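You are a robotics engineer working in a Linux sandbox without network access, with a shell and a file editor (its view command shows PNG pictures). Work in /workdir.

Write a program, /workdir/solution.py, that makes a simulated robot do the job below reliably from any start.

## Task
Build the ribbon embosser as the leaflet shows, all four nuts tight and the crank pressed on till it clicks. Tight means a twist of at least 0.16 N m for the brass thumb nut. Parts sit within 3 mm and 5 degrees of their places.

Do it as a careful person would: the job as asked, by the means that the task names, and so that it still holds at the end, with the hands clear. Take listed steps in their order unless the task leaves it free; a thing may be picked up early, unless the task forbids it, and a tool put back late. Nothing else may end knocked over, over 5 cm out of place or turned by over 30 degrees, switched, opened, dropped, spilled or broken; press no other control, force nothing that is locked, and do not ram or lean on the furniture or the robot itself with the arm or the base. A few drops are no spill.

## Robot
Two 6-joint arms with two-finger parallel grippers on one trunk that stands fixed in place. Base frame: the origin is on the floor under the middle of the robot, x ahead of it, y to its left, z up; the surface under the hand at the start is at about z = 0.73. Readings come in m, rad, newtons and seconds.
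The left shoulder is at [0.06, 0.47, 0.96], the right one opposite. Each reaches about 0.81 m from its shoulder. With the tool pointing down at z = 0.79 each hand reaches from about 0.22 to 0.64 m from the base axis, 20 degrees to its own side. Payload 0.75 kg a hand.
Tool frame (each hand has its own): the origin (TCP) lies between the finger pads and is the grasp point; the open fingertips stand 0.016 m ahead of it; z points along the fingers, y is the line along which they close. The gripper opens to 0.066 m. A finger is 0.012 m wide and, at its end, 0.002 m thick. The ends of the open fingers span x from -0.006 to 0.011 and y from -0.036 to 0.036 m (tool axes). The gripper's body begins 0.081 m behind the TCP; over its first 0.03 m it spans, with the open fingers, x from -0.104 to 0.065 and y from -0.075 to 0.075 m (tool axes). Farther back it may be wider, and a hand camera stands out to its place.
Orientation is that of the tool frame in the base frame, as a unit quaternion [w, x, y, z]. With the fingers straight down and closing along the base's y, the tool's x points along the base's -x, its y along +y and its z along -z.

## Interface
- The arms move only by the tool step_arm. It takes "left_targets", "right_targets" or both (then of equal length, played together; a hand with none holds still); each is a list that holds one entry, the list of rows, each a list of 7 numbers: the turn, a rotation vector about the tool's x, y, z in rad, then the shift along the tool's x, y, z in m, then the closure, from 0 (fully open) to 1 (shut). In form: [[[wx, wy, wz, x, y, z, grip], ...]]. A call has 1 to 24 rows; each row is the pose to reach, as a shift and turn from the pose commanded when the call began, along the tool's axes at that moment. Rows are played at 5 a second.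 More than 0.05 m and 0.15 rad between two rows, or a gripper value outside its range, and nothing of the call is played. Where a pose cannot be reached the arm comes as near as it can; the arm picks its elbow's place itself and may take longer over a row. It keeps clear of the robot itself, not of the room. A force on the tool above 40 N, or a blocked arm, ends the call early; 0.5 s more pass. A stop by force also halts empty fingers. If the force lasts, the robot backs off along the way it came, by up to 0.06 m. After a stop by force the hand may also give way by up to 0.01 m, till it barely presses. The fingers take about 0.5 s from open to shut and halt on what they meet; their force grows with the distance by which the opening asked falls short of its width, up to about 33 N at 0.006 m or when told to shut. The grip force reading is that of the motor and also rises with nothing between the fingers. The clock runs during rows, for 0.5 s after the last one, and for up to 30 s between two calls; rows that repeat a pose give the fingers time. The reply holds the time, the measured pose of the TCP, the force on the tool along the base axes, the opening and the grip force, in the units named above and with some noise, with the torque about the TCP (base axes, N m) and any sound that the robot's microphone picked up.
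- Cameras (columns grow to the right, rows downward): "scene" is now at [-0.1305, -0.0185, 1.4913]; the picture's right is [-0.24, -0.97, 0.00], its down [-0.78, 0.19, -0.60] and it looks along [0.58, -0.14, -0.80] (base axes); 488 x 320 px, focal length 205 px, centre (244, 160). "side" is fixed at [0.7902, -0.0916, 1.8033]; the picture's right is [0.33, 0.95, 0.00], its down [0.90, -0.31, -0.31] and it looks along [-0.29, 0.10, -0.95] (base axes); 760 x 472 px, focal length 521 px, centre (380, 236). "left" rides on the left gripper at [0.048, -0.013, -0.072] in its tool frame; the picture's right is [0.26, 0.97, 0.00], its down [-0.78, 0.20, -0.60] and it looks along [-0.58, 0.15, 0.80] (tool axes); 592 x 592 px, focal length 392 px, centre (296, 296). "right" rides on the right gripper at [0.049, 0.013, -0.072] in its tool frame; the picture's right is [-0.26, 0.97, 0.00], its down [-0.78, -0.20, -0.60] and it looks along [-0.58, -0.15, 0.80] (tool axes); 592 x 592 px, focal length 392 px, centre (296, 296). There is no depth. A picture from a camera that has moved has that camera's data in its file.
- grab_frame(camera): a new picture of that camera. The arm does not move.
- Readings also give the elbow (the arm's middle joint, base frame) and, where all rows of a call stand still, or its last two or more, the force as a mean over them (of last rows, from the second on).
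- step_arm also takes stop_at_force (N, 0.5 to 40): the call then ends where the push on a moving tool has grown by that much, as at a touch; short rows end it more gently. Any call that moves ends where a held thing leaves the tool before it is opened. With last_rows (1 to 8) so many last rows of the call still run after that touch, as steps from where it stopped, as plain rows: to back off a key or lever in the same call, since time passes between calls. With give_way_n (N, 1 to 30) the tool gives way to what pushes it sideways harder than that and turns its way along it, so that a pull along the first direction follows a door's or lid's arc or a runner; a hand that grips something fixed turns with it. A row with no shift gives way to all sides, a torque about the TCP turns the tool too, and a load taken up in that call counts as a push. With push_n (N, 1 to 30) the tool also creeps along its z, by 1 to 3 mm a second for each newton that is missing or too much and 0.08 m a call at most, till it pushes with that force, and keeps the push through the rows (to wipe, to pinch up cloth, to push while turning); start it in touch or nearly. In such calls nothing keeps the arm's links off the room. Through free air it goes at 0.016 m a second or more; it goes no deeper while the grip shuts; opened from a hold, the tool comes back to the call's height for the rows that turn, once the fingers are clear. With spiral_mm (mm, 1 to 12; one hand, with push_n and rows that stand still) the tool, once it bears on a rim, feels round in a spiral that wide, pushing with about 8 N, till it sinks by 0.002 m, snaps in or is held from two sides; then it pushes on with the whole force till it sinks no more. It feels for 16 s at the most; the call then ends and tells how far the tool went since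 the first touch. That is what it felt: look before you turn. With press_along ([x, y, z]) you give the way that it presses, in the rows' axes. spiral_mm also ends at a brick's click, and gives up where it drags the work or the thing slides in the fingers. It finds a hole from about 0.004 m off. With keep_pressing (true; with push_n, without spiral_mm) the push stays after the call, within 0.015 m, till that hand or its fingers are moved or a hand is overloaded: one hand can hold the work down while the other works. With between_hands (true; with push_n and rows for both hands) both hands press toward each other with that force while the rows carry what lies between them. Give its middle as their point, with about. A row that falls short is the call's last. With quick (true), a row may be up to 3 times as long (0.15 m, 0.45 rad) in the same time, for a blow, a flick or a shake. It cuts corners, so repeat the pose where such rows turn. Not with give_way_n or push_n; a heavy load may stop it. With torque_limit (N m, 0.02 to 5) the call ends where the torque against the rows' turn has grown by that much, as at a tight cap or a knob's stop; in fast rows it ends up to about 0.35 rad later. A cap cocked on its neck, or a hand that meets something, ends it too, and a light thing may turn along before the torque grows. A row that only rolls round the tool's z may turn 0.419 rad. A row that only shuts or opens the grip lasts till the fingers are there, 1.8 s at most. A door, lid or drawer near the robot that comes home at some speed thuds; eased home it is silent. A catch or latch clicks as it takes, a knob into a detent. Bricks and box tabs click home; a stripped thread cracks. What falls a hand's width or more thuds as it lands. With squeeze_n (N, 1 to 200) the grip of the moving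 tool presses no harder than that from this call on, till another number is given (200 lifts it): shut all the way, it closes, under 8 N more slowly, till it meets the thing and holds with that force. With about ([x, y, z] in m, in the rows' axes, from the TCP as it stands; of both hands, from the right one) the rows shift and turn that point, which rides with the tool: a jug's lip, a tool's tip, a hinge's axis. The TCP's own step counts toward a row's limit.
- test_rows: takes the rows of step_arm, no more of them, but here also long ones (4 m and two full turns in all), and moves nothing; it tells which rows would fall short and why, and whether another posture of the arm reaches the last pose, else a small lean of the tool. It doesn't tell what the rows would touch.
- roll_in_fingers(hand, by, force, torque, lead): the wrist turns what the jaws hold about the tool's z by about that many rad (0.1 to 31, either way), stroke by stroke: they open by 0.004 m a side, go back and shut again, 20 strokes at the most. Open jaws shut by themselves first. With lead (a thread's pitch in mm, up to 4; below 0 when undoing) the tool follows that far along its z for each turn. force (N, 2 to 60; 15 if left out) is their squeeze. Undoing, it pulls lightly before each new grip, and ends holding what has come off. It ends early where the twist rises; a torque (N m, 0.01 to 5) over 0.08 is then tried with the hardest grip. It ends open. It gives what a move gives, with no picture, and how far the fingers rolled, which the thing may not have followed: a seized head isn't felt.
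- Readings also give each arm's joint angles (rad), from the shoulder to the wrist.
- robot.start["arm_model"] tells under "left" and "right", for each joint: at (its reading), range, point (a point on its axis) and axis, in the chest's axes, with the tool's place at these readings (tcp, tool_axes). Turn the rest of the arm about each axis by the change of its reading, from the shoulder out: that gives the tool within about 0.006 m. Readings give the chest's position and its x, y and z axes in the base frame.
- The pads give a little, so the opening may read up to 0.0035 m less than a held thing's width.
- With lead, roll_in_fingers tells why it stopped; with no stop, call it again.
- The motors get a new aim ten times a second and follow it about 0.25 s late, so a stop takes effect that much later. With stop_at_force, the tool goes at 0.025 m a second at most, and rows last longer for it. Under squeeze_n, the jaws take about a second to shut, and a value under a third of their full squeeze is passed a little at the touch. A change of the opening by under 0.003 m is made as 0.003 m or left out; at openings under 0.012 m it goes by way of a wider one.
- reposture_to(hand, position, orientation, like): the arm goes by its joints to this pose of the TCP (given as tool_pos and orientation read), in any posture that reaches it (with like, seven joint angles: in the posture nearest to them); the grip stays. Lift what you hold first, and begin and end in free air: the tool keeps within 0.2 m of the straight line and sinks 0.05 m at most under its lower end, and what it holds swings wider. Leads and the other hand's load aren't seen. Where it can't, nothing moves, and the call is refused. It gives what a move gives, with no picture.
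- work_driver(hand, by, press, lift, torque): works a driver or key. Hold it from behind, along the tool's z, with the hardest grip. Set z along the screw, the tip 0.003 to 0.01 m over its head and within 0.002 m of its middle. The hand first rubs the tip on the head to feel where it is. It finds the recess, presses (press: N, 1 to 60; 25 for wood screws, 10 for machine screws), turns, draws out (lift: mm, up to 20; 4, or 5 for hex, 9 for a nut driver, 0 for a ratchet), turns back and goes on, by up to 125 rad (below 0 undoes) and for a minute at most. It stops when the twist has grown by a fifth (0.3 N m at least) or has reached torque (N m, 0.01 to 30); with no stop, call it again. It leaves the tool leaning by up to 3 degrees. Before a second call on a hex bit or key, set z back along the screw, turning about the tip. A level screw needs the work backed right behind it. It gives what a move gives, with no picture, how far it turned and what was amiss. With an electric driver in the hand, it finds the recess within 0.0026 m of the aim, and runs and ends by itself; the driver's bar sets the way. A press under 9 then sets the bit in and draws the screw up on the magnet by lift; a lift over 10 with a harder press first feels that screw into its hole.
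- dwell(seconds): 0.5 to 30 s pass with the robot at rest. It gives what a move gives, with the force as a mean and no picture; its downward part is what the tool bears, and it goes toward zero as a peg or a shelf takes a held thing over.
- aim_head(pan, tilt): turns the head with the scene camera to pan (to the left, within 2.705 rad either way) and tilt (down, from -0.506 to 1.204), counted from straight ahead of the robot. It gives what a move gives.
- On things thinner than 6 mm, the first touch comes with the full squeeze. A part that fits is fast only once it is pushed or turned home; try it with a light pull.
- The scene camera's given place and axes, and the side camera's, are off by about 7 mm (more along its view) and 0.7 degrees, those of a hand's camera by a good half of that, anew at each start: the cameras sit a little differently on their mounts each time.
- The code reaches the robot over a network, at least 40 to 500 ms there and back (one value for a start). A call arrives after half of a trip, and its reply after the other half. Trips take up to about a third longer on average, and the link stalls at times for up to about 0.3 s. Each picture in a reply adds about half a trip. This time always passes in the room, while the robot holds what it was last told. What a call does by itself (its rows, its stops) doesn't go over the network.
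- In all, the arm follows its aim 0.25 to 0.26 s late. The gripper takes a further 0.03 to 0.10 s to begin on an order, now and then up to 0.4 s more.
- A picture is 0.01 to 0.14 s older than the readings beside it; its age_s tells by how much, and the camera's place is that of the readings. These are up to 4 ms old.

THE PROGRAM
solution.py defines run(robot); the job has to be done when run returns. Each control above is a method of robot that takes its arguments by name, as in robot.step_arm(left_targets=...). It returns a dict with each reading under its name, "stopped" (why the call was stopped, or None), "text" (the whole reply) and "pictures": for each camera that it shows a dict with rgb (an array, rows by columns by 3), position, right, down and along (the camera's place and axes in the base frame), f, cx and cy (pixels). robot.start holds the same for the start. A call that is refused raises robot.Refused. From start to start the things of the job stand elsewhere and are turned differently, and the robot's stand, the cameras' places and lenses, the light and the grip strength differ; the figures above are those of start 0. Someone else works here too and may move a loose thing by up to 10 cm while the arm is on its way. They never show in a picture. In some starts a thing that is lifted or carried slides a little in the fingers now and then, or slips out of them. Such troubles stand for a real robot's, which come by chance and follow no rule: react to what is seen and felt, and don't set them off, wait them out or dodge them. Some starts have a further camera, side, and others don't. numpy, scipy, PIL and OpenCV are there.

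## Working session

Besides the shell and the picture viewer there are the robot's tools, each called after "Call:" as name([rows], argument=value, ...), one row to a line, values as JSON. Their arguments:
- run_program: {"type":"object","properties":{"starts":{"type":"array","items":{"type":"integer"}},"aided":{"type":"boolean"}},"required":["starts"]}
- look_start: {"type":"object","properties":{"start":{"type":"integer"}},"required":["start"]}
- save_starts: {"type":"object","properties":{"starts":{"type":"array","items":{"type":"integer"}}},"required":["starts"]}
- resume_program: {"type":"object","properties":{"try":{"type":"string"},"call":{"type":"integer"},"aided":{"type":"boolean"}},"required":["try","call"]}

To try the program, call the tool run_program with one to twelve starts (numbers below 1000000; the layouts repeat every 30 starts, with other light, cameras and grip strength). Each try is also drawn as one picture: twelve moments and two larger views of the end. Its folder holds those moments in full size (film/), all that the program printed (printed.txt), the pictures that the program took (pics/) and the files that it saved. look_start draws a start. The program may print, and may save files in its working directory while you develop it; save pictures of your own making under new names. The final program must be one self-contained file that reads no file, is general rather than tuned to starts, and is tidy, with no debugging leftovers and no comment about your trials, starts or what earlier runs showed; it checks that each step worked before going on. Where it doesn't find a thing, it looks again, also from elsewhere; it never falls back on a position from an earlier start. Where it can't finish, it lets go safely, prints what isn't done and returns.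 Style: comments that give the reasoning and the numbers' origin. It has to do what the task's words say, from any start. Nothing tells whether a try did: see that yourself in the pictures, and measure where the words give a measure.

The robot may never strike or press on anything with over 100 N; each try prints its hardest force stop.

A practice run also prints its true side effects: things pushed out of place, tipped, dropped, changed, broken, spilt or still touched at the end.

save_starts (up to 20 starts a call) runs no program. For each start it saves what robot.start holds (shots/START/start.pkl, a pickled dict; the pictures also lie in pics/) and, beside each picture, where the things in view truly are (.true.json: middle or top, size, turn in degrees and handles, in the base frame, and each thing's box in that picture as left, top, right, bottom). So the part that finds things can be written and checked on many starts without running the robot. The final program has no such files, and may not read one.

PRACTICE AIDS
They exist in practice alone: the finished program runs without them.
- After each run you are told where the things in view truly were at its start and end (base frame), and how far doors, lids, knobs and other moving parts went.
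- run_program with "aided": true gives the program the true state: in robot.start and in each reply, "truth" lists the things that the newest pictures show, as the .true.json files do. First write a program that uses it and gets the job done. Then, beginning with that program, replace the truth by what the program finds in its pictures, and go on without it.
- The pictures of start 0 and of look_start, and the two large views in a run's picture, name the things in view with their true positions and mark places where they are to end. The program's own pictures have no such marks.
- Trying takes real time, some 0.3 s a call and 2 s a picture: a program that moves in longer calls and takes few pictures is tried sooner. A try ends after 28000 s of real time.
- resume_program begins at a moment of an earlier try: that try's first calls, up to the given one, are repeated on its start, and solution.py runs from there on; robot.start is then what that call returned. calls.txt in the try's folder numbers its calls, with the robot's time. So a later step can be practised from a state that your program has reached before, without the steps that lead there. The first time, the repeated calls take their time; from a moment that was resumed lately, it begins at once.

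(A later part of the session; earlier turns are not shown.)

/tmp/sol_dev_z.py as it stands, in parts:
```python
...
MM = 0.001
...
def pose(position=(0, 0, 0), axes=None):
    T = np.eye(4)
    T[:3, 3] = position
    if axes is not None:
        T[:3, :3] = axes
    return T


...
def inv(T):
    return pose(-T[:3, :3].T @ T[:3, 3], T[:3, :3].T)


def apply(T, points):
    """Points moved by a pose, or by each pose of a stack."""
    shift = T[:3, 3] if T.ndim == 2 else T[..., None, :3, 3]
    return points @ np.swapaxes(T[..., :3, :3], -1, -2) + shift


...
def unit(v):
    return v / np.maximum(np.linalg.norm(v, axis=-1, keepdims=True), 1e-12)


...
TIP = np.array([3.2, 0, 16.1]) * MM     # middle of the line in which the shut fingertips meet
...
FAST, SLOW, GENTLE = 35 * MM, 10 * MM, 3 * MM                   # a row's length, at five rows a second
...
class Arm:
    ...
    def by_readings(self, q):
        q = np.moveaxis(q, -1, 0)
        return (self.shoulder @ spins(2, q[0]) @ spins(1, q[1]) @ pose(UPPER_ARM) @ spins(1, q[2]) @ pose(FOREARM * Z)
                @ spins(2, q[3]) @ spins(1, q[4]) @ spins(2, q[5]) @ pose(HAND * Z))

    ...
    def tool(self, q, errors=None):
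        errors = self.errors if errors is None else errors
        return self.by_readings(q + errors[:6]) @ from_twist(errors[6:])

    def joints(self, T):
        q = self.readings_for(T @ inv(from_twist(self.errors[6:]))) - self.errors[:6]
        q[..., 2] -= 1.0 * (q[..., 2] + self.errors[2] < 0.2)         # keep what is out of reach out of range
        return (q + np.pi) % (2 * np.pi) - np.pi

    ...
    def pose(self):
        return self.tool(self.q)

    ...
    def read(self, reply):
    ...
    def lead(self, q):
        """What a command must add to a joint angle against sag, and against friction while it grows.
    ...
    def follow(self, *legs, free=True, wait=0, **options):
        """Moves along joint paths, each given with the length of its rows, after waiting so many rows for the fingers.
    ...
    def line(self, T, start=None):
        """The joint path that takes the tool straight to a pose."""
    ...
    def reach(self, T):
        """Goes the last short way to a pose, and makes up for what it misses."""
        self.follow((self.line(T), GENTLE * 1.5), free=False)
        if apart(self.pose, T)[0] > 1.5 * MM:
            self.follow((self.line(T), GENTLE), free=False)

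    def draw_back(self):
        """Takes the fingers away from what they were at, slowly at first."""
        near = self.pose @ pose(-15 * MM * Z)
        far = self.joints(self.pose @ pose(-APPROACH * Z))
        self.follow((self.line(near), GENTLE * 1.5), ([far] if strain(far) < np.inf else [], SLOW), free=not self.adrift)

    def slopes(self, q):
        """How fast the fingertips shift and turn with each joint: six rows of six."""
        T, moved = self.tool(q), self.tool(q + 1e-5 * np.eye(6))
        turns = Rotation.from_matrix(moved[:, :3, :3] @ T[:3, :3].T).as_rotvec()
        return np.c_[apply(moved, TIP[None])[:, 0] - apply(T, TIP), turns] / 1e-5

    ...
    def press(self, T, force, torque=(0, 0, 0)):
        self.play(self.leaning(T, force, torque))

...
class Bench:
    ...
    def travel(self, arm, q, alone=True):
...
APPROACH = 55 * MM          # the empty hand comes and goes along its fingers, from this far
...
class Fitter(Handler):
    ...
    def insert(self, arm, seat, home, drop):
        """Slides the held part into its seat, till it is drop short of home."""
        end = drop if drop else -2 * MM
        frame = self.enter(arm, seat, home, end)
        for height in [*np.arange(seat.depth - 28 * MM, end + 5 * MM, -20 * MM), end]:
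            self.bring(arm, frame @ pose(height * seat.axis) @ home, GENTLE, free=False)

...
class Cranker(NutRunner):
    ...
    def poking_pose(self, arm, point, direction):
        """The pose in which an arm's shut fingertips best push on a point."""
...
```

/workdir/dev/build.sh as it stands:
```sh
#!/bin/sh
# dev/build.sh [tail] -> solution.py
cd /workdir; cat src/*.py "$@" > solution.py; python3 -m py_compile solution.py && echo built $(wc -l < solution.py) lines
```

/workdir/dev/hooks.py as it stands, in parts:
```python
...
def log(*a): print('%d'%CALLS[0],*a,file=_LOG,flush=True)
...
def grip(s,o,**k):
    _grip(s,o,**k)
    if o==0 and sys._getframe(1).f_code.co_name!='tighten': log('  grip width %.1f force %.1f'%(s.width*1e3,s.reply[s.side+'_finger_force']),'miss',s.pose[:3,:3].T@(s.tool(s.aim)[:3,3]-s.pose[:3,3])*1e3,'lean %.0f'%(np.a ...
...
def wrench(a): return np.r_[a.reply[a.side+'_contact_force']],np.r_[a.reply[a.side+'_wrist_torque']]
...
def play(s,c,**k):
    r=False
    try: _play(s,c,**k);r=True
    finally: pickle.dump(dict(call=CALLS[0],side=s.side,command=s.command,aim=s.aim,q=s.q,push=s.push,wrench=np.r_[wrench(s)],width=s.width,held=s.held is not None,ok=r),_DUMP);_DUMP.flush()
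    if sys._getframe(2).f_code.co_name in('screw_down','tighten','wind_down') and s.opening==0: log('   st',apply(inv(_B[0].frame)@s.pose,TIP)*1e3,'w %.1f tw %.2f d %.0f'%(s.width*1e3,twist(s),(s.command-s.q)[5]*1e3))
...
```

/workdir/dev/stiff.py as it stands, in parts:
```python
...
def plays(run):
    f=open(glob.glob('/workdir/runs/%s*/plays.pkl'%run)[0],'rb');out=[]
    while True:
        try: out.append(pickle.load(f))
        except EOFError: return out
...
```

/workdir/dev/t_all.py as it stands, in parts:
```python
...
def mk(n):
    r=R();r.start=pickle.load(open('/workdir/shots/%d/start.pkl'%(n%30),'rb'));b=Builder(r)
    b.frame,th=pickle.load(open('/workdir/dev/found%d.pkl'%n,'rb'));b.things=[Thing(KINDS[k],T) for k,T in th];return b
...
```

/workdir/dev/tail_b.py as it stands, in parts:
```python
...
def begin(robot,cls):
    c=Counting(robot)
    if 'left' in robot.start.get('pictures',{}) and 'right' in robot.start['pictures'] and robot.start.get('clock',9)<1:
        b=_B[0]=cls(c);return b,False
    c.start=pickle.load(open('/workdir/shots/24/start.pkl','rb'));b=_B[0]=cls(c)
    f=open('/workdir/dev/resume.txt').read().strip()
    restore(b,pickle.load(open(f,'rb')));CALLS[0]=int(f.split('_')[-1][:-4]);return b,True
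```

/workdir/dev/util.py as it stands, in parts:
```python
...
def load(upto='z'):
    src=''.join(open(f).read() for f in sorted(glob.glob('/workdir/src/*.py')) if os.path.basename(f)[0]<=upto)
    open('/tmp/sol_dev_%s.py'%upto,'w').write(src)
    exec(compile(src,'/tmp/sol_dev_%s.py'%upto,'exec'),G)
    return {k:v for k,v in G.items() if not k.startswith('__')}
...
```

```bash
cd /workdir; cat > /tmp/p.py <<'E'
import pickle,sys,numpy as np,glob
np.set_printoptions(precision=1,suppress=True,linewidth=200,formatter={'float':lambda x:'%6.1f'%x})
f=open(glob.glob('/workdir/runs/%s*/plays.pkl'%sys.argv[1])[0],'rb');last=None
while True:
    try: d=pickle.load(f)
    except EOFError: break
    if int(sys.argv[2])<=d['call']<=int(sys.argv[3]) and last is not None:
        print(d['call'],'want',(d['aim']-last['q'])[:5]*1e3,'miss',(d['aim']-d['q'])[:5]*1e3,'c-q',(d['command']-d['q'])[:5]*1e3,'push',d['push'][:5])
    last=d
E
python3 /tmp/p.py 027 362 393
```

```text
364 want [-228.8  356.9 -1195.7    0.0  834.8] miss [   3.3    3.8   -2.3   -3.9   -2.5] c-q [  -1.4  -34.7  -10.2   -1.6    1.0] push [  -1.0   -1.0    1.0    0.1   -1.0]
366 want [   3.3    5.5   12.9   -2.5  -21.1] miss [   2.5    5.6  -11.7    1.5   10.5] c-q [   2.6    3.1  -21.2   -0.8   12.2] push [   1.0    1.0    1.0   -1.0   -1.0]
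368 want [   2.4    7.2   -1.5    1.9   -2.8] miss [   0.8   -4.1   -5.7    1.9   -0.2] c-q [   2.7   -2.6  -22.6    0.6    7.6] push [   1.0    1.0    1.0   -1.0   -1.0]
369 want [   0.8   -2.8   -1.4    1.9   -5.9] miss [   0.0   -7.8   15.9   -0.1  -14.1] c-q [   2.4  -32.7   -6.6    1.7   -6.4] push [   1.0   -0.4    0.3   -0.1   -1.0]
370 want [   0.1   -0.2   37.6   -0.1  -43.4] miss [  -0.3    1.6   21.4   -2.1  -15.1] c-q [   2.1  -24.7    1.4   -0.4   -7.4] push [   1.0   -0.5    1.0   -0.1   -1.0]
371 want [  -0.3   -9.2  -11.3   -2.2   28.4] miss [  -0.8   -5.1    7.8   -0.1   -4.8] c-q [   1.3  -40.3  -19.2   -0.1    6.0] push [   0.8   -1.0   -1.0   -1.0    1.0]
372 want [  -0.7   -1.9   18.9   -0.1  -18.9] miss [  -0.9   -1.7   10.6   -0.1   -3.0] c-q [   0.4  -36.9   -9.4   -0.1    4.7] push [   0.5   -1.0    1.0   -1.0   -1.0]
373 want [  -0.9    5.9   32.3   -0.1  -32.2] miss [  -2.0    3.3   13.8   -2.1   -1.1] c-q [  -1.6    1.8   -6.2   -2.1    6.6] push [  -0.0    1.0    1.0   -1.0   -1.0]
374 want [  -2.0   -7.5  -18.9   -2.2   42.4] miss [  -2.4   -0.2    2.1   -0.1    5.1] c-q [  -4.0  -35.4  -24.9   -0.1   15.8] push [  -1.0   -1.0   -1.0   -1.0    1.0]
375 want [  -3.8    7.3    5.0   -0.1   -5.4] miss [  -2.0   -3.2    4.7   -0.1    0.5] c-q [  -3.6   -4.6  -15.4   -0.1    8.2] push [  -1.0    1.0    1.0   -1.0   -1.0]
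376 want [  -2.0    4.3   26.6   -0.1  -28.9] miss [  -0.9   -2.0   23.3   -2.1  -15.4] c-q [  -2.4   -3.4    3.3   -2.1   -7.7] push [  -1.0    1.0    1.0   -1.0   -1.0]
377 want [  -0.9  -12.5   -9.7   -2.1   28.2] miss [  -1.0   -6.6   15.1   -0.1   -9.5] c-q [  -2.6  -41.9  -12.0   -0.1    1.3] push [  -1.0   -1.0   -1.0   -1.0    1.0]
378 want [   1.9  -12.3   42.3   -0.1  -31.1] miss [   1.2   -3.2   14.1   -0.1   -5.9] c-q [   1.5  -38.4   -5.9   -0.1    1.8] push [  -0.1   -1.0    1.0   -1.0   -1.0]
379 want [   1.2    4.5   35.6   -0.1  -35.1] miss [   1.3    0.1   19.8   -0.1  -13.0] c-q [   2.8   -1.3   -0.2   -0.1   -5.3] push [   0.5    1.0    1.0   -1.0   -1.0]
380 want [   1.3  -14.8  -28.9   -0.2   50.6] miss [  -0.7    3.1    1.5   -0.2   -1.6] c-q [   1.7  -32.1  -25.6   -0.1    9.2] push [   1.0   -1.0   -1.0   -1.0    1.0]
382 want [ -34.8 -107.5  236.9   88.3 -255.1] miss [  -1.8   -0.0    7.6   -0.5   -0.1] c-q [  -3.4  -33.5  -12.3    3.8    7.6] push [  -1.0   -1.0    1.0    1.0   -1.0]
384 want [  -1.5    3.1   18.1   -0.4  -15.1] miss [  -0.0    3.3    6.8   -2.6   -6.2] c-q [  -2.4  -30.2   -7.7   -1.4    1.4] push [  -0.8   -1.0    1.0   -0.5   -1.0]
385 want [  -0.0    5.2   10.3   -2.4  -11.5] miss [  -0.2   -9.4    5.4    1.7   -6.0] c-q [  -2.6   -9.1   -4.4    0.4   -2.8] push [  -0.8    1.0    1.0   -1.0   -1.0]
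386 want [  -0.2    1.5   22.5    2.8  -33.9] miss [   0.8    5.5   10.3   -2.4  -15.7] c-q [  -1.9    5.8    0.6   -0.9  -12.4] push [  -0.9    1.0    1.0    0.4   -1.0]
387 want [   0.8  -10.1  -15.5   -4.0   25.5] miss [   0.5  -11.1   10.0   -0.7   -8.9] c-q [  -1.2  -42.3  -11.2   -2.0   -0.7] push [  -0.5   -1.0   -1.0   -1.0    1.0]
388 want [   2.4   -3.4   13.5   -0.6  -20.2] miss [   2.1   -1.1    8.8   -0.7   -7.8] c-q [   3.0  -32.4   -1.0   -2.0   -4.5] push [   0.7   -1.0    1.0   -1.0   -1.0]
389 want [   2.1    9.7   26.0    0.4  -35.6] miss [   1.5    4.9   17.8    2.5  -17.7] c-q [   3.1    5.1    8.1    1.6  -14.4] push [   1.0    1.0    1.0   -0.8   -1.0]
390 want [   1.4  -10.7   -8.1    0.9   23.6] miss [   1.3   -5.8    1.3    0.8   -0.7] c-q [   2.9  -37.1  -19.8    0.8    7.6] push [   1.0   -1.0   -1.0   -0.4    1.0]
391 want [  -2.3   -6.8   20.2    2.0  -18.2] miss [  -3.0   -3.2    2.2    2.2   -3.7] c-q [  -4.0  -34.4   -7.6    4.2   -0.4] push [  -0.2   -1.0    1.0    0.6   -1.0]
392 want [  -3.0    7.7   19.3    3.3  -31.5] miss [  -2.8   -0.5    7.0    1.2   -8.1] c-q [  -5.7   -0.2   -2.7    4.0   -4.9] push [  -1.0    1.0    1.0    1.0   -1.0]
393 want [  -0.9    1.3    0.4    0.8   -3.5] miss [  -0.2    2.0   -1.1   -1.4   -1.7] c-q [  -3.1    2.2  -10.8    1.3    1.5] push [  -1.0    1.0    1.0    1.0   -1.0]
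```

```bash
cd /workdir; sed -n '364,374p' runs/027_start24/calls.txt | cut -c1-420; cat > /tmp/p2.py <<'E'
import sys;sys.path.insert(0,'/workdir/dev')
from t_all import *
b=mk(0)
np.set_printoptions(precision=1,suppress=True,linewidth=200,formatter={'float':lambda x:'%6.1f'%x})
f=open(glob.glob('/workdir/runs/%s*/plays.pkl'%sys.argv[1])[0],'rb');last=None;R_=[]
while True:
    try: d=pickle.load(f)
    except EOFError: break
    a=b.arms[d['side']=='right']
    if int(sys.argv[2])<=d['call']<=int(sys.argv[3]) and last is not None:
        sag,fr=a.lead(d['aim'])
        print(d['call'],'dc',(d['command']-last['command'])[[1,2,4]]*1e3,'dq',(d['q']-last['q'])[[1,2,4]]*1e3,'c-q-sag',(d['command']-d['q']-sag)[[1,2,4]]*1e3,'push',d['push'][[1,2,4]],'tau',(a.slopes(d['q'])@d['wrench'])[[1,2,4]])
    last=d
E
python3 /tmp/p2.py 027 362 393
```

```text
364 766.0 s step_arm
365 766.5 s grab_frame
366 768.3 s step_arm
367 768.7 s grab_frame
368 770.3 s step_arm
369 771.7 s step_arm
370 773.6 s step_arm
371 774.9 s step_arm
372 776.2 s step_arm
373 778.7 s step_arm
374 780.6 s step_arm
364 dc [ 350.6 -1194.0  833.4] dq [ 353.2 -1193.5  837.3] c-q-sag [ -14.4   -1.8    1.0] push [  -1.0    1.0   -1.0] tau [  -1.2   -4.8   -4.2]
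366 dc [  37.8   13.6  -20.4] dq [  -0.1   24.6  -31.6] c-q-sag [  23.4  -12.8   12.2] push [   1.0    1.0   -1.0] tau [  -2.2   -1.7   -0.4]
368 dc [   5.6    2.9   -7.1] dq [  11.3    4.3   -2.6] c-q-sag [  17.7  -14.2    7.6] push [   1.0    1.0   -1.0] tau [   3.0    5.5    3.8]
369 dc [ -25.1   -1.2   -5.8] dq [   5.0  -17.2    8.2] c-q-sag [ -12.4    1.9   -6.4] push [  -0.4    0.3   -1.0] tau [   0.6   -0.9   -1.2]
370 dc [   6.3   24.1  -29.3] dq [  -1.7   16.1  -28.4] c-q-sag [  -4.4    9.8   -7.4] push [  -0.5    1.0   -1.0] tau [  -2.3   -3.7   -2.3]
371 dc [ -19.7  -39.8   46.5] dq [  -4.1  -19.1   33.2] c-q-sag [ -20.0  -10.8    6.0] push [  -1.0   -1.0    1.0] tau [   3.2    0.9   -1.0]
372 dc [   3.1   18.1  -17.2] dq [  -0.3    8.3  -16.0] c-q-sag [ -16.6   -1.0    4.7] push [  -1.0    1.0   -1.0] tau [  -1.2   -5.7   -5.0]
373 dc [  41.4   21.7  -29.3] dq [   2.6   18.5  -31.1] c-q-sag [  22.2    2.2    6.6] push [   1.0    1.0   -1.0] tau [  -5.3   -3.9   -1.0]
374 dc [ -44.5  -39.8   46.5] dq [  -7.3  -21.0   37.3] c-q-sag [ -15.1  -16.5   15.8] push [  -1.0   -1.0    1.0] tau [   2.3   -0.4   -1.9]
375 dc [  41.3    9.9  -13.5] dq [  10.5    0.4   -5.9] c-q-sag [  15.7   -6.9    8.2] push [   1.0    1.0   -1.0] tau [   0.6    2.0    1.7]
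376 dc [   7.5   21.9  -29.4] dq [   6.3    3.2  -13.5] c-q-sag [  16.9   11.7   -7.7] push [   1.0    1.0   -1.0] tau [  -7.8   -6.4   -2.1]
377 dc [ -44.4  -40.1   46.6] dq [  -5.9  -24.7   37.6] c-q-sag [ -21.5   -3.6    1.3] push [  -1.0   -1.0    1.0] tau [   2.1   -0.6   -2.0]
378 dc [  -5.6   34.3  -24.7] dq [  -9.1   28.2  -25.1] c-q-sag [ -18.1    2.5    1.8] push [  -1.0    1.0   -1.0] tau [  -1.3   -5.6   -4.9]
379 dc [  41.5   21.5  -29.2] dq [   4.4   15.8  -22.2] c-q-sag [  19.0    8.2   -5.3] push [   1.0    1.0   -1.0] tau [  -1.2    2.5    3.0]
380 dc [ -48.6  -55.8   66.6] dq [ -17.8  -30.3   52.2] c-q-sag [ -11.8  -17.2    9.2] push [  -1.0   -1.0    1.0] tau [   2.9    1.2   -0.5]
382 dc [-108.9  242.6 -256.6] dq [-107.5  229.3 -255.0] c-q-sag [ -14.3   -4.0    7.6] push [  -1.0    1.0   -1.0] tau [   0.2   -4.5   -4.0]
384 dc [   3.1   15.9  -15.0] dq [  -0.2   11.3   -8.9] c-q-sag [ -10.9    0.5    1.4] push [  -1.0    1.0   -1.0] tau [  -0.3   -4.2   -3.4]
385 dc [  35.7    8.2   -9.7] dq [  14.6    4.9   -5.5] c-q-sag [  10.2    3.9   -2.8] push [   1.0    1.0   -1.0] tau [  -0.5    1.9    1.7]
386 dc [  10.8   17.2  -27.9] dq [  -4.0   12.2  -18.2] c-q-sag [  25.0    8.8  -12.4] push [   1.0    1.0   -1.0] tau [  -8.3   -4.9   -0.3]
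387 dc [ -47.1  -37.2   46.2] dq [   1.0  -25.5   34.5] c-q-sag [ -23.0   -2.9   -0.7] push [  -1.0   -1.0    1.0] tau [   4.0    1.8   -0.4]
388 dc [   7.6   14.9  -16.3] dq [  -2.3    4.7  -12.4] c-q-sag [ -13.1    7.2   -4.5] push [  -1.0    1.0   -1.0] tau [  -0.5   -3.8   -3.0]
389 dc [  42.3   17.3  -27.9] dq [   4.8    8.2  -18.0] c-q-sag [  24.4   16.3  -14.4] push [   1.0    1.0   -1.0] tau [  -7.8   -4.3   -0.0]
390 dc [ -47.0  -37.3   46.2] dq [  -4.9   -9.4   24.2] c-q-sag [ -17.8  -11.6    7.6] push [  -1.0   -1.0    1.0] tau [   2.9    1.1   -0.6]
391 dc [  -0.9   30.3  -22.5] dq [  -3.6   18.0  -14.5] c-q-sag [ -15.1    0.7   -0.4] push [  -1.0    1.0   -1.0] tau [  -0.2   -4.0   -3.3]
392 dc [  42.3   17.1  -27.9] dq [   8.2   12.3  -23.4] c-q-sag [  19.0    5.5   -4.9] push [   1.0    1.0   -1.0] tau [  -6.1   -3.6   -0.1]
393 dc [   1.7   -6.6    4.7] dq [  -0.7    1.5   -1.7] c-q-sag [  21.5   -2.6    1.5] push [   1.0    1.0   -1.0] tau [  -3.3    0.4    1.8]
```

```bash
cd /workdir
cat > dev/tail_e.py <<'E'
def run(robot):
    b,resumed=begin(robot,Builder)
    a=b.arms[1]
    np.set_printoptions(formatter={'float':lambda x:'%6.1f'%x})
    T=b.frame@pose([.024,-.062,.19]);q=np.array([0.7,0.72,0.97,0.01,1.44,2.53])
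    b.travel(a,q)
    c0=a.command.copy()
    def raw():
        r=np.array(a.reply['right_joint angles'])[[0,1,3,4,5,6]];return r
    r0=raw();q0=a.q
    def go(d,n=1,hold=0):
        c=c0+np.array(d)*1e-3
        a.play(list(np.linspace(a.command,c,n+1)[1:])+[c]*hold)
        log(np.array(d,float)[[1,2,4]],n,hold,'raw',((raw()-r0)*1e3)[[0,1,2,3,4]],'q',((a.q-q0)*1e3)[[1,2,4]],wrench(a)[0])
    for hold in (0,3):
        for s in (0,35,35,0,0,35,45,45,10,0):
            go([0,s,0,0,0,0],1,hold)
    for k in (5,10,15,20,25,30,35,40,45,40,30,20,10,0): go([0,0,k,0,-k,0],1,1)
    for k in (3,6,9,12,9,6,3,0,-3,-6,0): go([0,0,0,0,k,0],1,1)
    for k in (10,20,30,40,30,20,10,0): go([0,-k/2,k,0,-k/2,0],1,1)
E
dev/build.sh dev/hooks.py dev/tail_b.py dev/tail_e.py
```

```text
built 2259 lines
```

Call:
resume_program(try="021_start24", call=349)

```text
start 24: the program ran to its end; ended at 809 s after 54 calls; force stops 0; side effects: none; picture: runs/028_start24/film.png
truly, at the start (base frame, m): white lower bearing middle [0.294, 0.126, 0.746], turned -74.0 degrees; black middle bearing middle [0.361, -0.049, 0.756], turned 104.0 degrees; blue upper bearing middle [0.346, 0.025, 0.752], turned -138.0 degrees; red buffer spring middle [0.407, 0.151, 0.749], turned 23.0 degrees; bridge bar middle [0.312, -0.095, 0.744], turned -90.0 degrees; feed table middle [0.547, -0.205, 0.764], turned -90.0 degrees; white lower bearing middle [0.395, 0.269, 0.746], turned -162.0 degrees; black middle bearing middle [0.367, 0.19, 0.756], turned -18.0 degrees; blue upper bearing middle [0.303, 0.17, 0.752], turned -4.0 degrees; red buffer spring middle [0.274, -0.263, 0.749], turned -119.0 degrees; bridge bar middle [0.403, -0.184, 0.744], turned 157.0 degrees;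 feed table middle [0.591, -0.332, 0.764], turned -122.0 degrees; black plain roller middle [0.451, 0.162, 0.756], turned 0.0 degrees; brass pattern roller middle [0.536, 0.151, 0.756], turned 0.0 degrees; brass thumb nut middle [0.273, -0.189, 0.745], turned -67.0 degrees; brass thumb nut middle [0.361, -0.357, 0.745], turned 115.0 degrees
truly, at the end (base frame, m): white lower bearing middle [0.457, -0.112, 0.772], turned 90.0 degrees; black middle bearing middle [0.457, -0.112, 0.796], turned 90.0 degrees; blue upper bearing middle [0.457, 0.012, 0.826], turned -90.0 degrees; bridge bar middle [0.456, -0.111, 0.853], turned 90.0 degrees; feed table middle [0.547, -0.205, 0.764], turned -90.0 degrees; blue upper bearing middle [0.457, -0.113, 0.826], turned -90.0 degrees; red buffer spring middle [0.457, -0.113, 0.837], turned -67.0 degrees; bridge bar middle [0.458, 0.013, 0.853], turned 90.0 degrees; feed table middle [0.591, -0.332, 0.764], turned -122.0 degrees; black plain roller middle [0.457, -0.05, 0.778], turned 0.0 degrees; brass pattern roller middle [0.457, -0.062, 0.812], turned 0.0 degrees; brass thumb nut middle [0.273, -0.189, 0.745], turned -67.0 degrees; brass thumb nut middle [0.361, -0.357, 0.745], turned 115.0 degrees; brass thumb nut middle [0.254, -0.031, 0.745], turned -103.0 degrees; brass thumb nut middle [0.375, -0.257, 0.745], turned -33.0 degrees; embosser crank middle [0.453, -0.269, 0.75], turned 0.0 degrees
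```

```bash
cd /workdir; grep -v TEXT runs/028_start24/log.txt | cut -c1-150
```

```text
351 [   0.0    0.0    0.0] 1 0 raw [   0.0    0.0    0.0   -2.0    0.0] q [   0.2    0.4   -0.5] [  -5.0   -4.7    1.2]
352 [  35.0    0.0    0.0] 1 0 raw [   0.0   26.0    6.0   -2.0  -10.0] q [  26.7    6.3  -11.0] [   1.1    1.7    3.6]
353 [  35.0    0.0    0.0] 1 0 raw [   0.0   26.0    6.0   -2.0  -10.0] q [  26.7    7.6  -12.3] [   0.4    1.3    3.6]
354 [   0.0    0.0    0.0] 1 0 raw [  -1.0   26.0    6.0    0.0   -2.0] q [  28.1    2.7   -0.8] [   4.2    3.3   -4.7]
355 [   0.0    0.0    0.0] 1 0 raw [  -1.0   26.0    6.0    0.0   -7.0] q [  27.2    2.9   -5.2] [  14.3   12.2   -0.4]
356 [  35.0    0.0    0.0] 1 0 raw [  -1.0   26.0    7.0    0.0  -12.0] q [  25.6    9.3  -13.9] [   0.6    1.6    4.2]
357 [  45.0    0.0    0.0] 1 0 raw [  -1.0   37.0    9.0    0.0  -12.0] q [  37.4    8.0  -11.4] [  -2.4   -2.7    2.7]
358 [  45.0    0.0    0.0] 1 0 raw [  -1.0   37.0    9.0    0.0  -12.0] q [  37.2    9.0  -12.2] [  -2.0   -2.4    2.6]
359 [  10.0    0.0    0.0] 1 0 raw [  -1.0   37.0    7.0    0.0   -7.0] q [  36.6    8.9   -8.5] [   7.1    6.0   -3.9]
360 [   0.0    0.0    0.0] 1 0 raw [  -1.0   28.0    7.0    0.0   -7.0] q [  27.1   10.6   -9.7] [   9.3    7.1   -3.8]
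361 [   0.0    0.0    0.0] 1 3 raw [  -1.0   28.0    7.0    0.0   -7.0] q [  27.1    8.9   -8.0] [   9.2    6.6   -3.2]
362 [  35.0    0.0    0.0] 1 3 raw [  -1.0   31.0    7.0    0.0   -9.0] q [  31.5    8.1  -10.5] [  -7.6   -6.4    1.1]
363 [  35.0    0.0    0.0] 1 3 raw [  -1.0   33.0    6.0    0.0   -9.0] q [  32.5    6.8   -9.3] [  -7.4   -6.5    0.7]
364 [   0.0    0.0    0.0] 1 3 raw [  -1.0   31.0    6.0    1.0   -7.0] q [  30.2    9.6   -9.9] [   2.5    2.3   -5.7]
365 [   0.0    0.0    0.0] 1 3 raw [  -1.0   31.0    6.0    1.0   -5.0] q [  33.1    1.4   -2.5] [   2.7    3.0   -5.8]
366 [  35.0    0.0    0.0] 1 3 raw [  -1.0   35.0    2.0    1.0   -2.0] q [  35.6    1.9   -2.5] [ -11.8  -10.4   -2.0]
367 [  45.0    0.0    0.0] 1 3 raw [  -1.0   42.0    2.0    1.0   -5.0] q [  43.6   -1.0   -3.6] [  -4.1   -2.8    2.0]
368 [  45.0    0.0    0.0] 1 3 raw [  -1.0   42.0    2.0    1.0   -5.0] q [  43.9   -0.4   -4.4] [  -3.9   -3.7    2.3]
369 [  10.0    0.0    0.0] 1 3 raw [  -3.0   42.0    0.0    0.0    0.0] q [  42.3    0.1   -0.5] [   0.6    0.5   -6.4]
370 [   0.0    0.0    0.0] 1 3 raw [  -3.0   35.0   -1.0    0.0    0.0] q [  36.1   -2.4    0.3] [   3.6    3.0   -5.6]
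371 [   0.0    5.0   -5.0] 1 1 raw [  -3.0   33.0   -1.0    0.0    0.0] q [  34.8   -2.1   -0.7] [  13.7   11.0   -2.1]
372 [   0.0   10.0  -10.0] 1 1 raw [  -3.0   33.0   -1.0    0.0   -3.0] q [  34.8   -3.1   -2.7] [  12.5   11.5   -1.4]
373 [   0.0   15.0  -15.0] 1 1 raw [  -3.0   31.0    6.0    0.0  -12.0] q [  31.1    7.9  -14.1] [  16.1   14.2   -1.3]
374 [   0.0   20.0  -20.0] 1 1 raw [  -3.0   31.0    9.0    0.0  -16.0] q [  30.6   12.5  -19.2] [  16.7   14.4   -0.9]
375 [   0.0   25.0  -25.0] 1 1 raw [  -3.0   31.0   13.0    0.0  -19.0] q [  32.1   10.8  -18.0] [  15.3   13.3   -0.1]
376 [   0.0   30.0  -30.0] 1 1 raw [  -3.0   30.0   16.0    0.0  -24.0] q [  30.5   16.9  -25.4] [  12.7   11.0   -0.9]
377 [   0.0   35.0  -35.0] 1 1 raw [  -3.0   30.0   18.0    0.0  -28.0] q [  29.5   19.4  -28.9] [  14.1   11.1    1.2]
378 [   0.0   40.0  -40.0] 1 1 raw [  -3.0   30.0   21.0    0.0  -31.0] q [  30.1   19.3  -29.3] [  12.0   11.0    0.4]
379 [   0.0   45.0  -45.0] 1 1 raw [  -3.0   28.0   34.0    0.0  -40.0] q [  29.0   33.5  -40.5] [  15.2   12.3   -0.3]
380 [   0.0   40.0  -40.0] 1 1 raw [  -3.0   28.0   34.0    0.0  -40.0] q [  28.2   34.3  -40.5] [   3.8    3.7   -3.3]
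381 [   0.0   30.0  -30.0] 1 1 raw [  -3.0   28.0   30.0    0.0  -31.0] q [  28.6   28.5  -30.1] [   2.6    2.9   -3.5]
382 [   0.0   20.0  -20.0] 1 1 raw [  -3.0   26.0   23.0    0.0  -23.0] q [  25.7   25.6  -25.4] [  -1.9   -2.0   -5.3]
383 [   0.0   10.0  -10.0] 1 1 raw [  -3.0   26.0    9.0    0.0  -10.0] q [  26.1   10.4  -11.5] [  -3.1   -2.8   -4.5]
384 [   0.0    0.0    0.0] 1 1 raw [  -3.0   26.0    2.0    0.0   -2.0] q [  25.7    3.6   -3.4] [  -3.4   -2.0   -4.3]
385 [   0.0    0.0    3.0] 1 1 raw [  -3.0   25.0    2.0    0.0   -2.0] q [  25.5    2.4   -2.9] [  -0.6   -1.4   -5.4]
386 [   0.0    0.0    6.0] 1 1 raw [  -3.0   25.0    2.0    0.0   -2.0] q [  26.1   -0.1   -1.0] [  13.5   11.5   -0.3]
387 [   0.0    0.0    9.0] 1 1 raw [  -3.0   25.0    2.0    0.0   -2.0] q [  25.3    0.7   -1.0] [  13.7   10.9   -0.7]
388 [   0.0    0.0   12.0] 1 1 raw [  -3.0   23.0    6.0    0.0   -2.0] q [  22.8    7.8   -3.5] [   7.0    6.5   -3.6]
389 [   0.0    0.0    9.0] 1 1 raw [  -3.0   23.0    6.0    0.0   -2.0] q [  22.1    7.6   -2.7] [   5.6    4.2   -2.7]
390 [   0.0    0.0    6.0] 1 1 raw [  -3.0   23.0    0.0    0.0    5.0] q [  23.2   -0.4    5.2] [  -4.3   -3.3   -4.6]
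391 [   0.0    0.0    3.0] 1 1 raw [  -3.0   23.0    0.0    0.0    0.0] q [  22.9   -0.7    0.7] [  10.6    8.4   -0.4]
392 [   0.0    0.0    0.0] 1 1 raw [  -3.0   21.0    0.0    0.0    0.0] q [  21.3    1.6   -1.9] [  -3.3   -2.5   -4.0]
393 [   0.0    0.0   -3.0] 1 1 raw [  -3.0   21.0    0.0    0.0   -9.0] q [  21.1    1.2  -10.3] [  11.8   10.6    1.3]
394 [   0.0    0.0   -6.0] 1 1 raw [  -3.0   21.0    0.0    0.0   -9.0] q [  21.1    1.0  -10.0] [  -0.9   -0.3   -2.0]
395 [   0.0    0.0    0.0] 1 1 raw [  -3.0   21.0    0.0   -2.0   -9.0] q [  20.6    1.4  -10.1] [  12.9   11.9    0.6]
396 [  -5.0   10.0   -5.0] 1 1 raw [  -3.0   19.0    7.0   -2.0  -12.0] q [  19.7    8.2  -13.9] [  14.5   12.4    0.2]
397 [ -10.0   20.0  -10.0] 1 1 raw [  -3.0   19.0   16.0   -2.0  -16.0] q [  19.6   15.5  -16.1] [  17.2   13.7   -0.1]
398 [ -15.0   30.0  -15.0] 1 1 raw [  -3.0   14.0   28.0   -2.0  -21.0] q [  13.2   28.9  -21.1] [  16.8   14.9   -0.7]
399 [ -20.0   40.0  -20.0] 1 1 raw [  -3.0   12.0   34.0   -2.0  -24.0] q [  14.0   30.1  -22.1] [  17.0   15.1    0.1]
400 [ -15.0   30.0  -15.0] 1 1 raw [  -3.0   11.0   34.0   -2.0  -24.0] q [  12.9   31.1  -23.0] [   3.2    3.3   -3.9]
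401 [ -10.0   20.0  -10.0] 1 1 raw [  -3.0   11.0   34.0   -2.0  -24.0] q [  12.2   30.7  -21.9] [   1.7    1.7   -3.4]
402 [  -5.0   10.0   -5.0] 1 1 raw [  -3.0   11.0   16.0   -2.0  -12.0] q [  12.4   13.2  -10.5] [  -3.9   -3.6   -3.2]
403 [   0.0    0.0    0.0] 1 1 raw [  -3.0   11.0    6.0    0.0   -5.0] q [  12.2    1.7   -1.9] [  -9.3   -6.7   -4.8]
```

```bash
cd /workdir; cat > /tmp/p3.py <<'E'
import sys;sys.path.insert(0,'/workdir/dev')
from t_all import *
b=mk(0);rows=[]
for fn in glob.glob('/workdir/runs/02[1-7]*/plays.pkl'):
    f=open(fn,'rb');last={}
    while True:
        try: d=pickle.load(f)
        except EOFError: break
        a=b.arms[d['side']=='right'];l=last.get(d['side']);last[d['side']]=d
        if l is None or not d['ok'] or d['held']: continue
        mv=np.abs(d['aim']-l['aim']).max()
        if mv<1e-9: continue
        A,B=a.tool(d['aim']),a.tool(d['q']);e=(apply(A,TIP)-apply(B,TIP));r=unit((A[:3,3]-a.shoulder[:3,3])*[1,1,0])
        rows.append([d['q'][2],mv,e@r*1e3,e@np.cross(Z,r)*1e3,e[2]*1e3,(d['aim']-d['q'])[4]*1e3,-A[2,2]])
R_=np.array(rows)
for lo,hi in((.4,.9),(.9,1.1),(1.1,1.3),(1.3,1.6),(1.6,2),(2,3)):
  for nm,m in(('long',R_[:,1]>.15),('short',R_[:,1]<=.15)):
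    s=R_[(R_[:,0]>lo)&(R_[:,0]<=hi)&m]
    if len(s): print(lo,hi,nm,len(s),'rms rad tan z wrist',np.sqrt((s[:,2:6]**2).mean(0)),'med',np.median(np.abs(s[:,2:6]),0))
E
python3 /tmp/p3.py
```

```text
0.4 0.9 long 123 rms rad tan z wrist [0.78 2.14 1.35 7.15] med [0.51 0.79 0.65 5.13]
0.4 0.9 short 22 rms rad tan z wrist [1.23 0.84 3.76 8.07] med [0.78 0.68 1.33 6.56]
0.9 1.1 long 46 rms rad tan z wrist [0.99 1.98 1.16 5.72] med [0.54 0.73 0.61 3.71]
0.9 1.1 short 11 rms rad tan z wrist [0.88 1.21 4.23 8.76] med [0.35 0.48 0.92 3.63]
1.1 1.3 long 33 rms rad tan z wrist [1.43 2.54 1.7  5.38] med [0.78 2.42 1.42 2.85]
1.1 1.3 short 14 rms rad tan z wrist [1.32 0.96 6.24 9.1 ] med [0.59 0.62 1.15 3.56]
1.3 1.6 long 58 rms rad tan z wrist [1.17 2.3  2.62 5.35] med [0.72 1.46 1.04 3.47]
1.3 1.6 short 8 rms rad tan z wrist [0.97 1.04 2.76 4.52] med [0.39 0.43 0.89 3.02]
1.6 2 long 64 rms rad tan z wrist [1.08 1.54 1.18 5.31] med [0.74 0.87 0.63 2.97]
1.6 2 short 59 rms rad tan z wrist [1.47 1.33 3.28 4.99] med [0.98 0.48 0.82 2.92]
2 3 long 70 rms rad tan z wrist [0.93 1.17 1.68 4.97] med [0.68 0.73 1.37 2.77]
2 3 short 7 rms rad tan z wrist [0.92 0.58 0.49 5.34] med [0.48 0.38 0.34 3.97]
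```

```bash
cd /workdir
cat > dev/tail_e.py <<'E'
def run(robot):
    b,resumed=begin(robot,Builder)
    a=b.arms[1];d=b.frame[:3,1];tool=b.poking_pose(a,apply(b.frame,np.array([.021,-.070,.050])),d)
    log('tool',tool[:3,2],a.joints(tool))
    def show(t): log(t,'tip',apply(inv(b.frame)@a.pose,TIP)*1e3,'off',(a.tool(a.command)[:3,3]-a.pose[:3,3])*1e3,'dq',(a.command-a.q)*1e3,wrench(a)[0])
    def come():
        a.grip(0)
        b.travel(a,a.joints(pose(-8*MM*d)@tool@pose(-APPROACH*Z)))
        a.follow((a.line(pose(-8*MM*d)@tool),SLOW));a.reach(pose(-3*MM*d)@tool);a.follow((a.line(pose(1*MM*d)@tool),GENTLE),free=False)
    def leave():
        a.press(a.pose,0*d);a.follow((a.line(pose(-8*MM*d)@tool),GENTLE),free=False);a.draw_back()
    def pushn(n,along,rows=15):
        r=b.robot.step_arm(right_targets=[[[0,0,0,0,0,0,1]]*rows],push_n=n,press_along=(a.by_readings(a.origin)[:3,:3].T@along).tolist())
        a.read(r);show('pushn %d'%n);log(r['text'][:600].replace('\n',' | '))
        r=b.robot.dwell(seconds=0.5);a.read(r);show('after')
    def adrift(): a.origin=a.aim=a.q;a.command=a.q+a.lead(a.q)[0];a.adrift=True
    for bias in (0,0.45):
        come()
        with contextlib.suppress(Stopped):
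            for f in (6,12,17,19,20,21,22,23,24,26,28,30):
                a.press(tool,f*(d+bias*X));show(f)
        leave()
    come()
    a.press(tool,8*d);a.press(tool,16*d);show(16)
    pushn(28,unit(a.tool(a.command)[:3,3]-a.pose[:3,3]),20)
    adrift();leave()
    come()
    pushn(25,d,24)
    adrift();leave()
E
dev/build.sh dev/hooks.py dev/tail_b.py dev/tail_e.py
```

```text
built 2268 lines
```

Call:
resume_program(try="021_start24", call=349)

```text
start 24: the program ran to its end; ended at 851 s after 60 calls; force stops 0; side effects: em frame is still touched; em bridge is still touched; picture: runs/029_start24/film.png
truly, at the start (base frame, m): white lower bearing middle [0.294, 0.126, 0.746], turned -74.0 degrees; black middle bearing middle [0.361, -0.049, 0.756], turned 104.0 degrees; blue upper bearing middle [0.346, 0.025, 0.752], turned -138.0 degrees; red buffer spring middle [0.407, 0.151, 0.749], turned 23.0 degrees; bridge bar middle [0.312, -0.095, 0.744], turned -90.0 degrees; feed table middle [0.547, -0.205, 0.764], turned -90.0 degrees; white lower bearing middle [0.395, 0.269, 0.746], turned -162.0 degrees; black middle bearing middle [0.367, 0.19, 0.756], turned -18.0 degrees; blue upper bearing middle [0.303, 0.17, 0.752], turned -4.0 degrees; red buffer spring middle [0.274, -0.263, 0.749], turned -119.0 degrees; bridge bar middle [0.403, -0.184, 0.744], turned 157.0 degrees; feed table middle [0.591, -0.332, 0.764], turned -122.0 degrees; black plain roller middle [0.451, 0.162, 0.756], turned 0.0 degrees; brass pattern roller middle [0.536, 0.151, 0.756], turned 0.0 degrees; brass thumb nut middle [0.273, -0.189, 0.745], turned -67.0 degrees; brass thumb nut middle [0.361, -0.357, 0.745], turned 115.0 degrees
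truly, at the end (base frame, m): white lower bearing middle [0.425, -0.139, 0.78], turned 60.0 degrees; black middle bearing middle [0.422, -0.138, 0.804], turned 60.0 degrees; blue upper bearing middle [0.48, -0.028, 0.833], turned -120.0 degrees; red buffer spring middle [0.478, -0.027, 0.844], turned 150.0 degrees; bridge bar middle [0.415, -0.134, 0.861], turned 60.0 degrees; feed table middle [0.552, -0.2, 0.765], turned -90.0 degrees; blue upper bearing middle [0.418, -0.135, 0.833], turned -120.0 degrees; red buffer spring middle [0.417, -0.135, 0.844], turned -97.0 degrees; bridge bar middle [0.477, -0.027, 0.861], turned 60.0 degrees; feed table middle [0.591, -0.331, 0.764], turned -122.0 degrees; black plain roller middle [0.455, -0.085, 0.786], turned -30.0 degrees; brass pattern roller middle [0.445, -0.093, 0.82], turned -30.0 degrees; brass thumb nut middle [0.273, -0.188, 0.745], turned -67.0 degrees; brass thumb nut middle [0.361, -0.356, 0.745], turned 115.0 degrees; brass thumb nut middle [0.253, -0.03, 0.745], turned -103.0 degrees; brass thumb nut middle [0.375, -0.256, 0.745], turned -33.0 degrees
```

```bash
cd /workdir; grep -v "   press" runs/029_start24/log.txt | sed 's/  */ /g' | cut -c1-420; ls runs/029_start24/film
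```

```text
349 tool [ 0. 0.87 -0.5 ] [ 0.37 0.8 1.62 1.46 0.96 -0.73]
350 grip width 0.0 force 24.1 miss [0.66 0.1 2.13] lean 0
355 6 tip [ 23.25 -70.99 51.36] off [-8.21 22.18 16.77] dq [ 43.23 -21.31 -13.23 10.88 9.77 -2.03] [-4.9 -8.3 -0.5]
356 12 tip [ 23.41 -70.26 52.91] off [-20.62 39.09 20.4 ] dq [ 81.56 -24.22 -15.76 20.43 12.74 -5.86] [ -5.2 -15.1 -1.1]
357 17 tip [ 23.65 -69.83 53.82] off [-32.27 52.65 23.11] dq [113. -25.23 -19.89 22.33 19.97 5.87] [ 4.3 -19.1 -3.7]
358 19 tip [ 23.86 -69.59 54.27] off [-37.19 57.93 24.16] dq [126.09 -26.81 -20.53 21.83 20.68 5.92] [ -1.6 -22.1 -3.6]
359 TEXT step_arm stopped in row 4 (right hand): the arm was blocked (hand on something outside); the commanded pose is now the measured one ['stops so far: 1', 'stopped in row 4 (right hand): the arm was blocked (hand on something outside); the commanded pose is now the measured one']
359 TROUBLE the right arm: stopped in row 4 (right hand): the arm was blocked (hand on something outside); the commanded pose is now the measured one
360 TEXT step_arm None ['stops so far: 1']
361 TEXT step_arm None ['stops so far: 1']
362 TEXT step_arm None ['stops so far: 1']
363 TEXT step_arm None ['stops so far: 1']
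363 grip width 0.0 force 23.9 miss [ 4.58 -9.51 2.61] lean 61
364 TEXT step_arm None ['stops so far: 1']
365 TEXT reposture_to None ['stops so far: 1']
366 TEXT step_arm None ['stops so far: 1']
367 TEXT step_arm None ['stops so far: 1']
368 TEXT step_arm None ['stops so far: 1']
369 TEXT step_arm None ['stops so far: 1']
370 TEXT step_arm None ['stops so far: 1']
370 6 tip [ 25.14 -70.4 51.28] off [-0.68 16.69 20.41] dq [ 28.98 -28.03 -13.02 18.33 3.41 -7.31] [-2.3 -6.9 -2.5]
371 TEXT step_arm None ['stops so far: 1']
371 12 tip [ 28.94 -70.26 53.44] off [-8.4 28.74 25.19] dq [ 55.21 -34.46 -16.78 18.67 4.92 4.31] [ -0.9 -11.4 -6.1]
372 TEXT step_arm None ['stops so far: 1']
372 17 tip [ 32.2 -70.09 55.45] off [-15.26 38.62 29. ] dq [ 76.19 -38.41 -17.95 25.86 8.58 1.89] [ 0.4 -14. -6.6]
373 TEXT step_arm None ['stops so far: 1']
373 19 tip [ 33.55 -69.85 57.16] off [-18.15 42.4 29.64] dq [ 84.76 -39.02 -17.39 29.99 7.95 0.64] [ 1.1 -15.4 -8.3]
374 TEXT step_arm None ['stops so far: 1']
374 20 tip [ 34.84 -69.92 58.94] off [-20.16 44.49 29.03] dq [ 89.17 -36.29 -19.36 29.24 10.65 3.53] [ 2.3 -15.5 -7.5]
375 TEXT step_arm None ['stops so far: 1']
375 21 tip [ 36.91 -69.93 61.31] off [-22.98 46.56 27.92] dq [ 95.37 -36.35 -16.72 27.88 7.71 -0.98] [ 1.7 -16.5 -5.3]
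376 TEXT step_arm None ['stops so far: 1']
376 22 tip [ 37.58 -64.55 64.39] off [-24.45 43.25 26.13] dq [ 90.13 -37.29 -11.88 15.76 10.21 0.81] [ 6.2 -10.8 -8.9]
377 TEXT step_arm None ['stops so far: 1']
377 23 tip [ 38.23 -63.55 65.37] off [-25.9 44.23 26.31] dq [ 91.88 -36.56 -11.25 18.18 14.1 -5.96] [ 7.1 -9.8 -10.3]
378 TEXT step_arm None ['stops so far: 1']
378 24 tip [ 38.46 -62.13 66.18] off [-26.97 44.81 26.71] dq [ 93.63 -38.03 -10.85 15.29 14.05 6.79] [ 6.9 -10.2 -9.5]
379 TEXT step_arm None ['stops so far: 1']
379 26 tip [ 38.68 -61.63 66.67] off [-28.99 48.24 28.4 ] dq [100.58 -39.12 -12.51 19.36 15.24 8.03] [ 6.1 -14.3 -9.1]
380 TEXT step_arm None ['stops so far: 1']
380 28 tip [ 38.89 -61.63 66.67] off [-31.12 52.12 30.2 ] dq [108.46 -40.12 -14.4 24.47 16.11 4.87] [ 7.5 -15.2 -10.8]
381 TEXT step_arm None ['stops so far: 1']
381 30 tip [ 38.88 -61.45 66.84] off [-33.09 55.79 31.8 ] dq [116.01 -40.91 -15.8 30.88 16.15 8.83] [ 8.4 -16.1 -11.2]
382 TEXT step_arm None ['stops so far: 1']
383 TEXT step_arm None ['stops so far: 1']
384 TEXT step_arm None ['stops so far: 1']
385 TEXT step_arm None ['stops so far: 1']
385 grip width 0.0 force 24.5 miss [ 0.6 0.28 -0.2 ] lean 60
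386 TEXT step_arm None ['stops so far: 1']
387 TEXT step_arm None ['stops so far: 1']
388 TEXT step_arm None ['stops so far: 1']
389 TEXT step_arm None ['stops so far: 1']
390 TEXT step_arm None ['stops so far: 1']
391 TEXT step_arm None ['stops so far: 1']
391 16 tip [ 22.54 -69.52 52.27] off [-29.88 49.58 23.47] dq [106.34 -28.58 -14.92 25.55 16.75 -4.03] [ 1.5 -17.8 -3.5]
392 TEXT step_arm stopped in row 5 (right hand): the arm was blocked (hand on something outside); the commanded pose is now the measured one ['stops so far: 2', 'stopped in row 5 (right hand): the arm was blocked (hand on something outside); the commanded pose is now the measured one']
392 pushn 28 tip [ 26.74 -70.36 53.28] off [-33.77 50.48 22.38] dq [107.15 -23.54 -16.22 18.56 33.55 -13.82] [-1.1 -0.2 0.7]
392 clock: 812.4 | left_tool_pos: [0.3053, 0.4603, 1.0338] | left_orientation: [-0.004, 0.053, 0.999, -0.009] | left_contact_force: [0.3, 0.9, 0.2] | left_mean force: [-0.03, -0.14, 0.19] | left_wrist_torque: [0.03, 0.02, 0.01] | left_gripper_width: 0.037 | left_finger_force: 0.1 | left_joint angles: [0.024, -0.365, 0.0, 2.03, 0.019, 1.487, -0.084] | left_elbow: [0.009, 0.4709, 1.262] | right_tool_pos: [0.4886, -0.13
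393 TEXT dwell None ['stops so far: 2']
393 after tip [ 25.65 -70.05 53.84] off [-32.77 50.17 21.88] dq [107.53 -24.25 -16.1 18.4 26.36 -10.07] [-1.6 -0.3 2.6]
394 TEXT step_arm None ['stops so far: 2']
395 TEXT step_arm None ['stops so far: 2']
396 TEXT step_arm None ['stops so far: 2']
397 TEXT step_arm None ['stops so far: 2']
397 grip width 0.0 force 24.7 miss [ 2.5 -6.58 2.16] lean 61
398 TEXT step_arm None ['stops so far: 2']
399 TEXT reposture_to None ['stops so far: 2']
400 TEXT step_arm None ['stops so far: 2']
401 TEXT step_arm None ['stops so far: 2']
402 TEXT step_arm None ['stops so far: 2']
403 TEXT step_arm None ['stops so far: 2']
404 TEXT step_arm None ['stops so far: 2']
404 pushn 25 tip [ 58.61 -23.72 50.99] off [-31.47 -41.93 6.09] dq [ -69.59 -90.19 182.74 -14.44 98.72 -155.11] [ -1.3 -11.5 6.3]
404 clock: 836.9 | left_tool_pos: [0.3054, 0.4602, 1.0338] | left_orientation: [-0.004, 0.053, 0.999, -0.009] | left_contact_force: [0.0, 0.1, -0.5] | left_mean force: [-0.03, 0.15, 0.0] | left_wrist_torque: [0.03, -0.01, 0.01] | left_gripper_width: 0.037 | left_finger_force: 0.1 | left_joint angles: [0.024, -0.365, 0.0, 2.03, 0.019, 1.487, -0.084] | left_elbow: [0.009, 0.4709, 1.262] | right_tool_pos: [0.5193, -0.08
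405 TEXT dwell None ['stops so far: 2']
405 after tip [ 58.61 -23.42 50.99] off [-31.47 -42.23 6.1 ] dq [ -70.14 -90.52 183.47 -14.44 99.09 -155.68] [ 0.2 -11.3 4.5]
406 TEXT step_arm None ['stops so far: 2']
407 TEXT step_arm None ['stops so far: 2']
408 TEXT step_arm None ['stops so far: 2']
409 TEXT step_arm None ['stops so far: 2']
00_730s.png
01_730s.png
02_769s.png
03_769s.png
04_769s.png
05_769s.png
06_811s.png
07_811s.png
08_811s.png
09_811s.png
10_851s.png
11_851s.png
```

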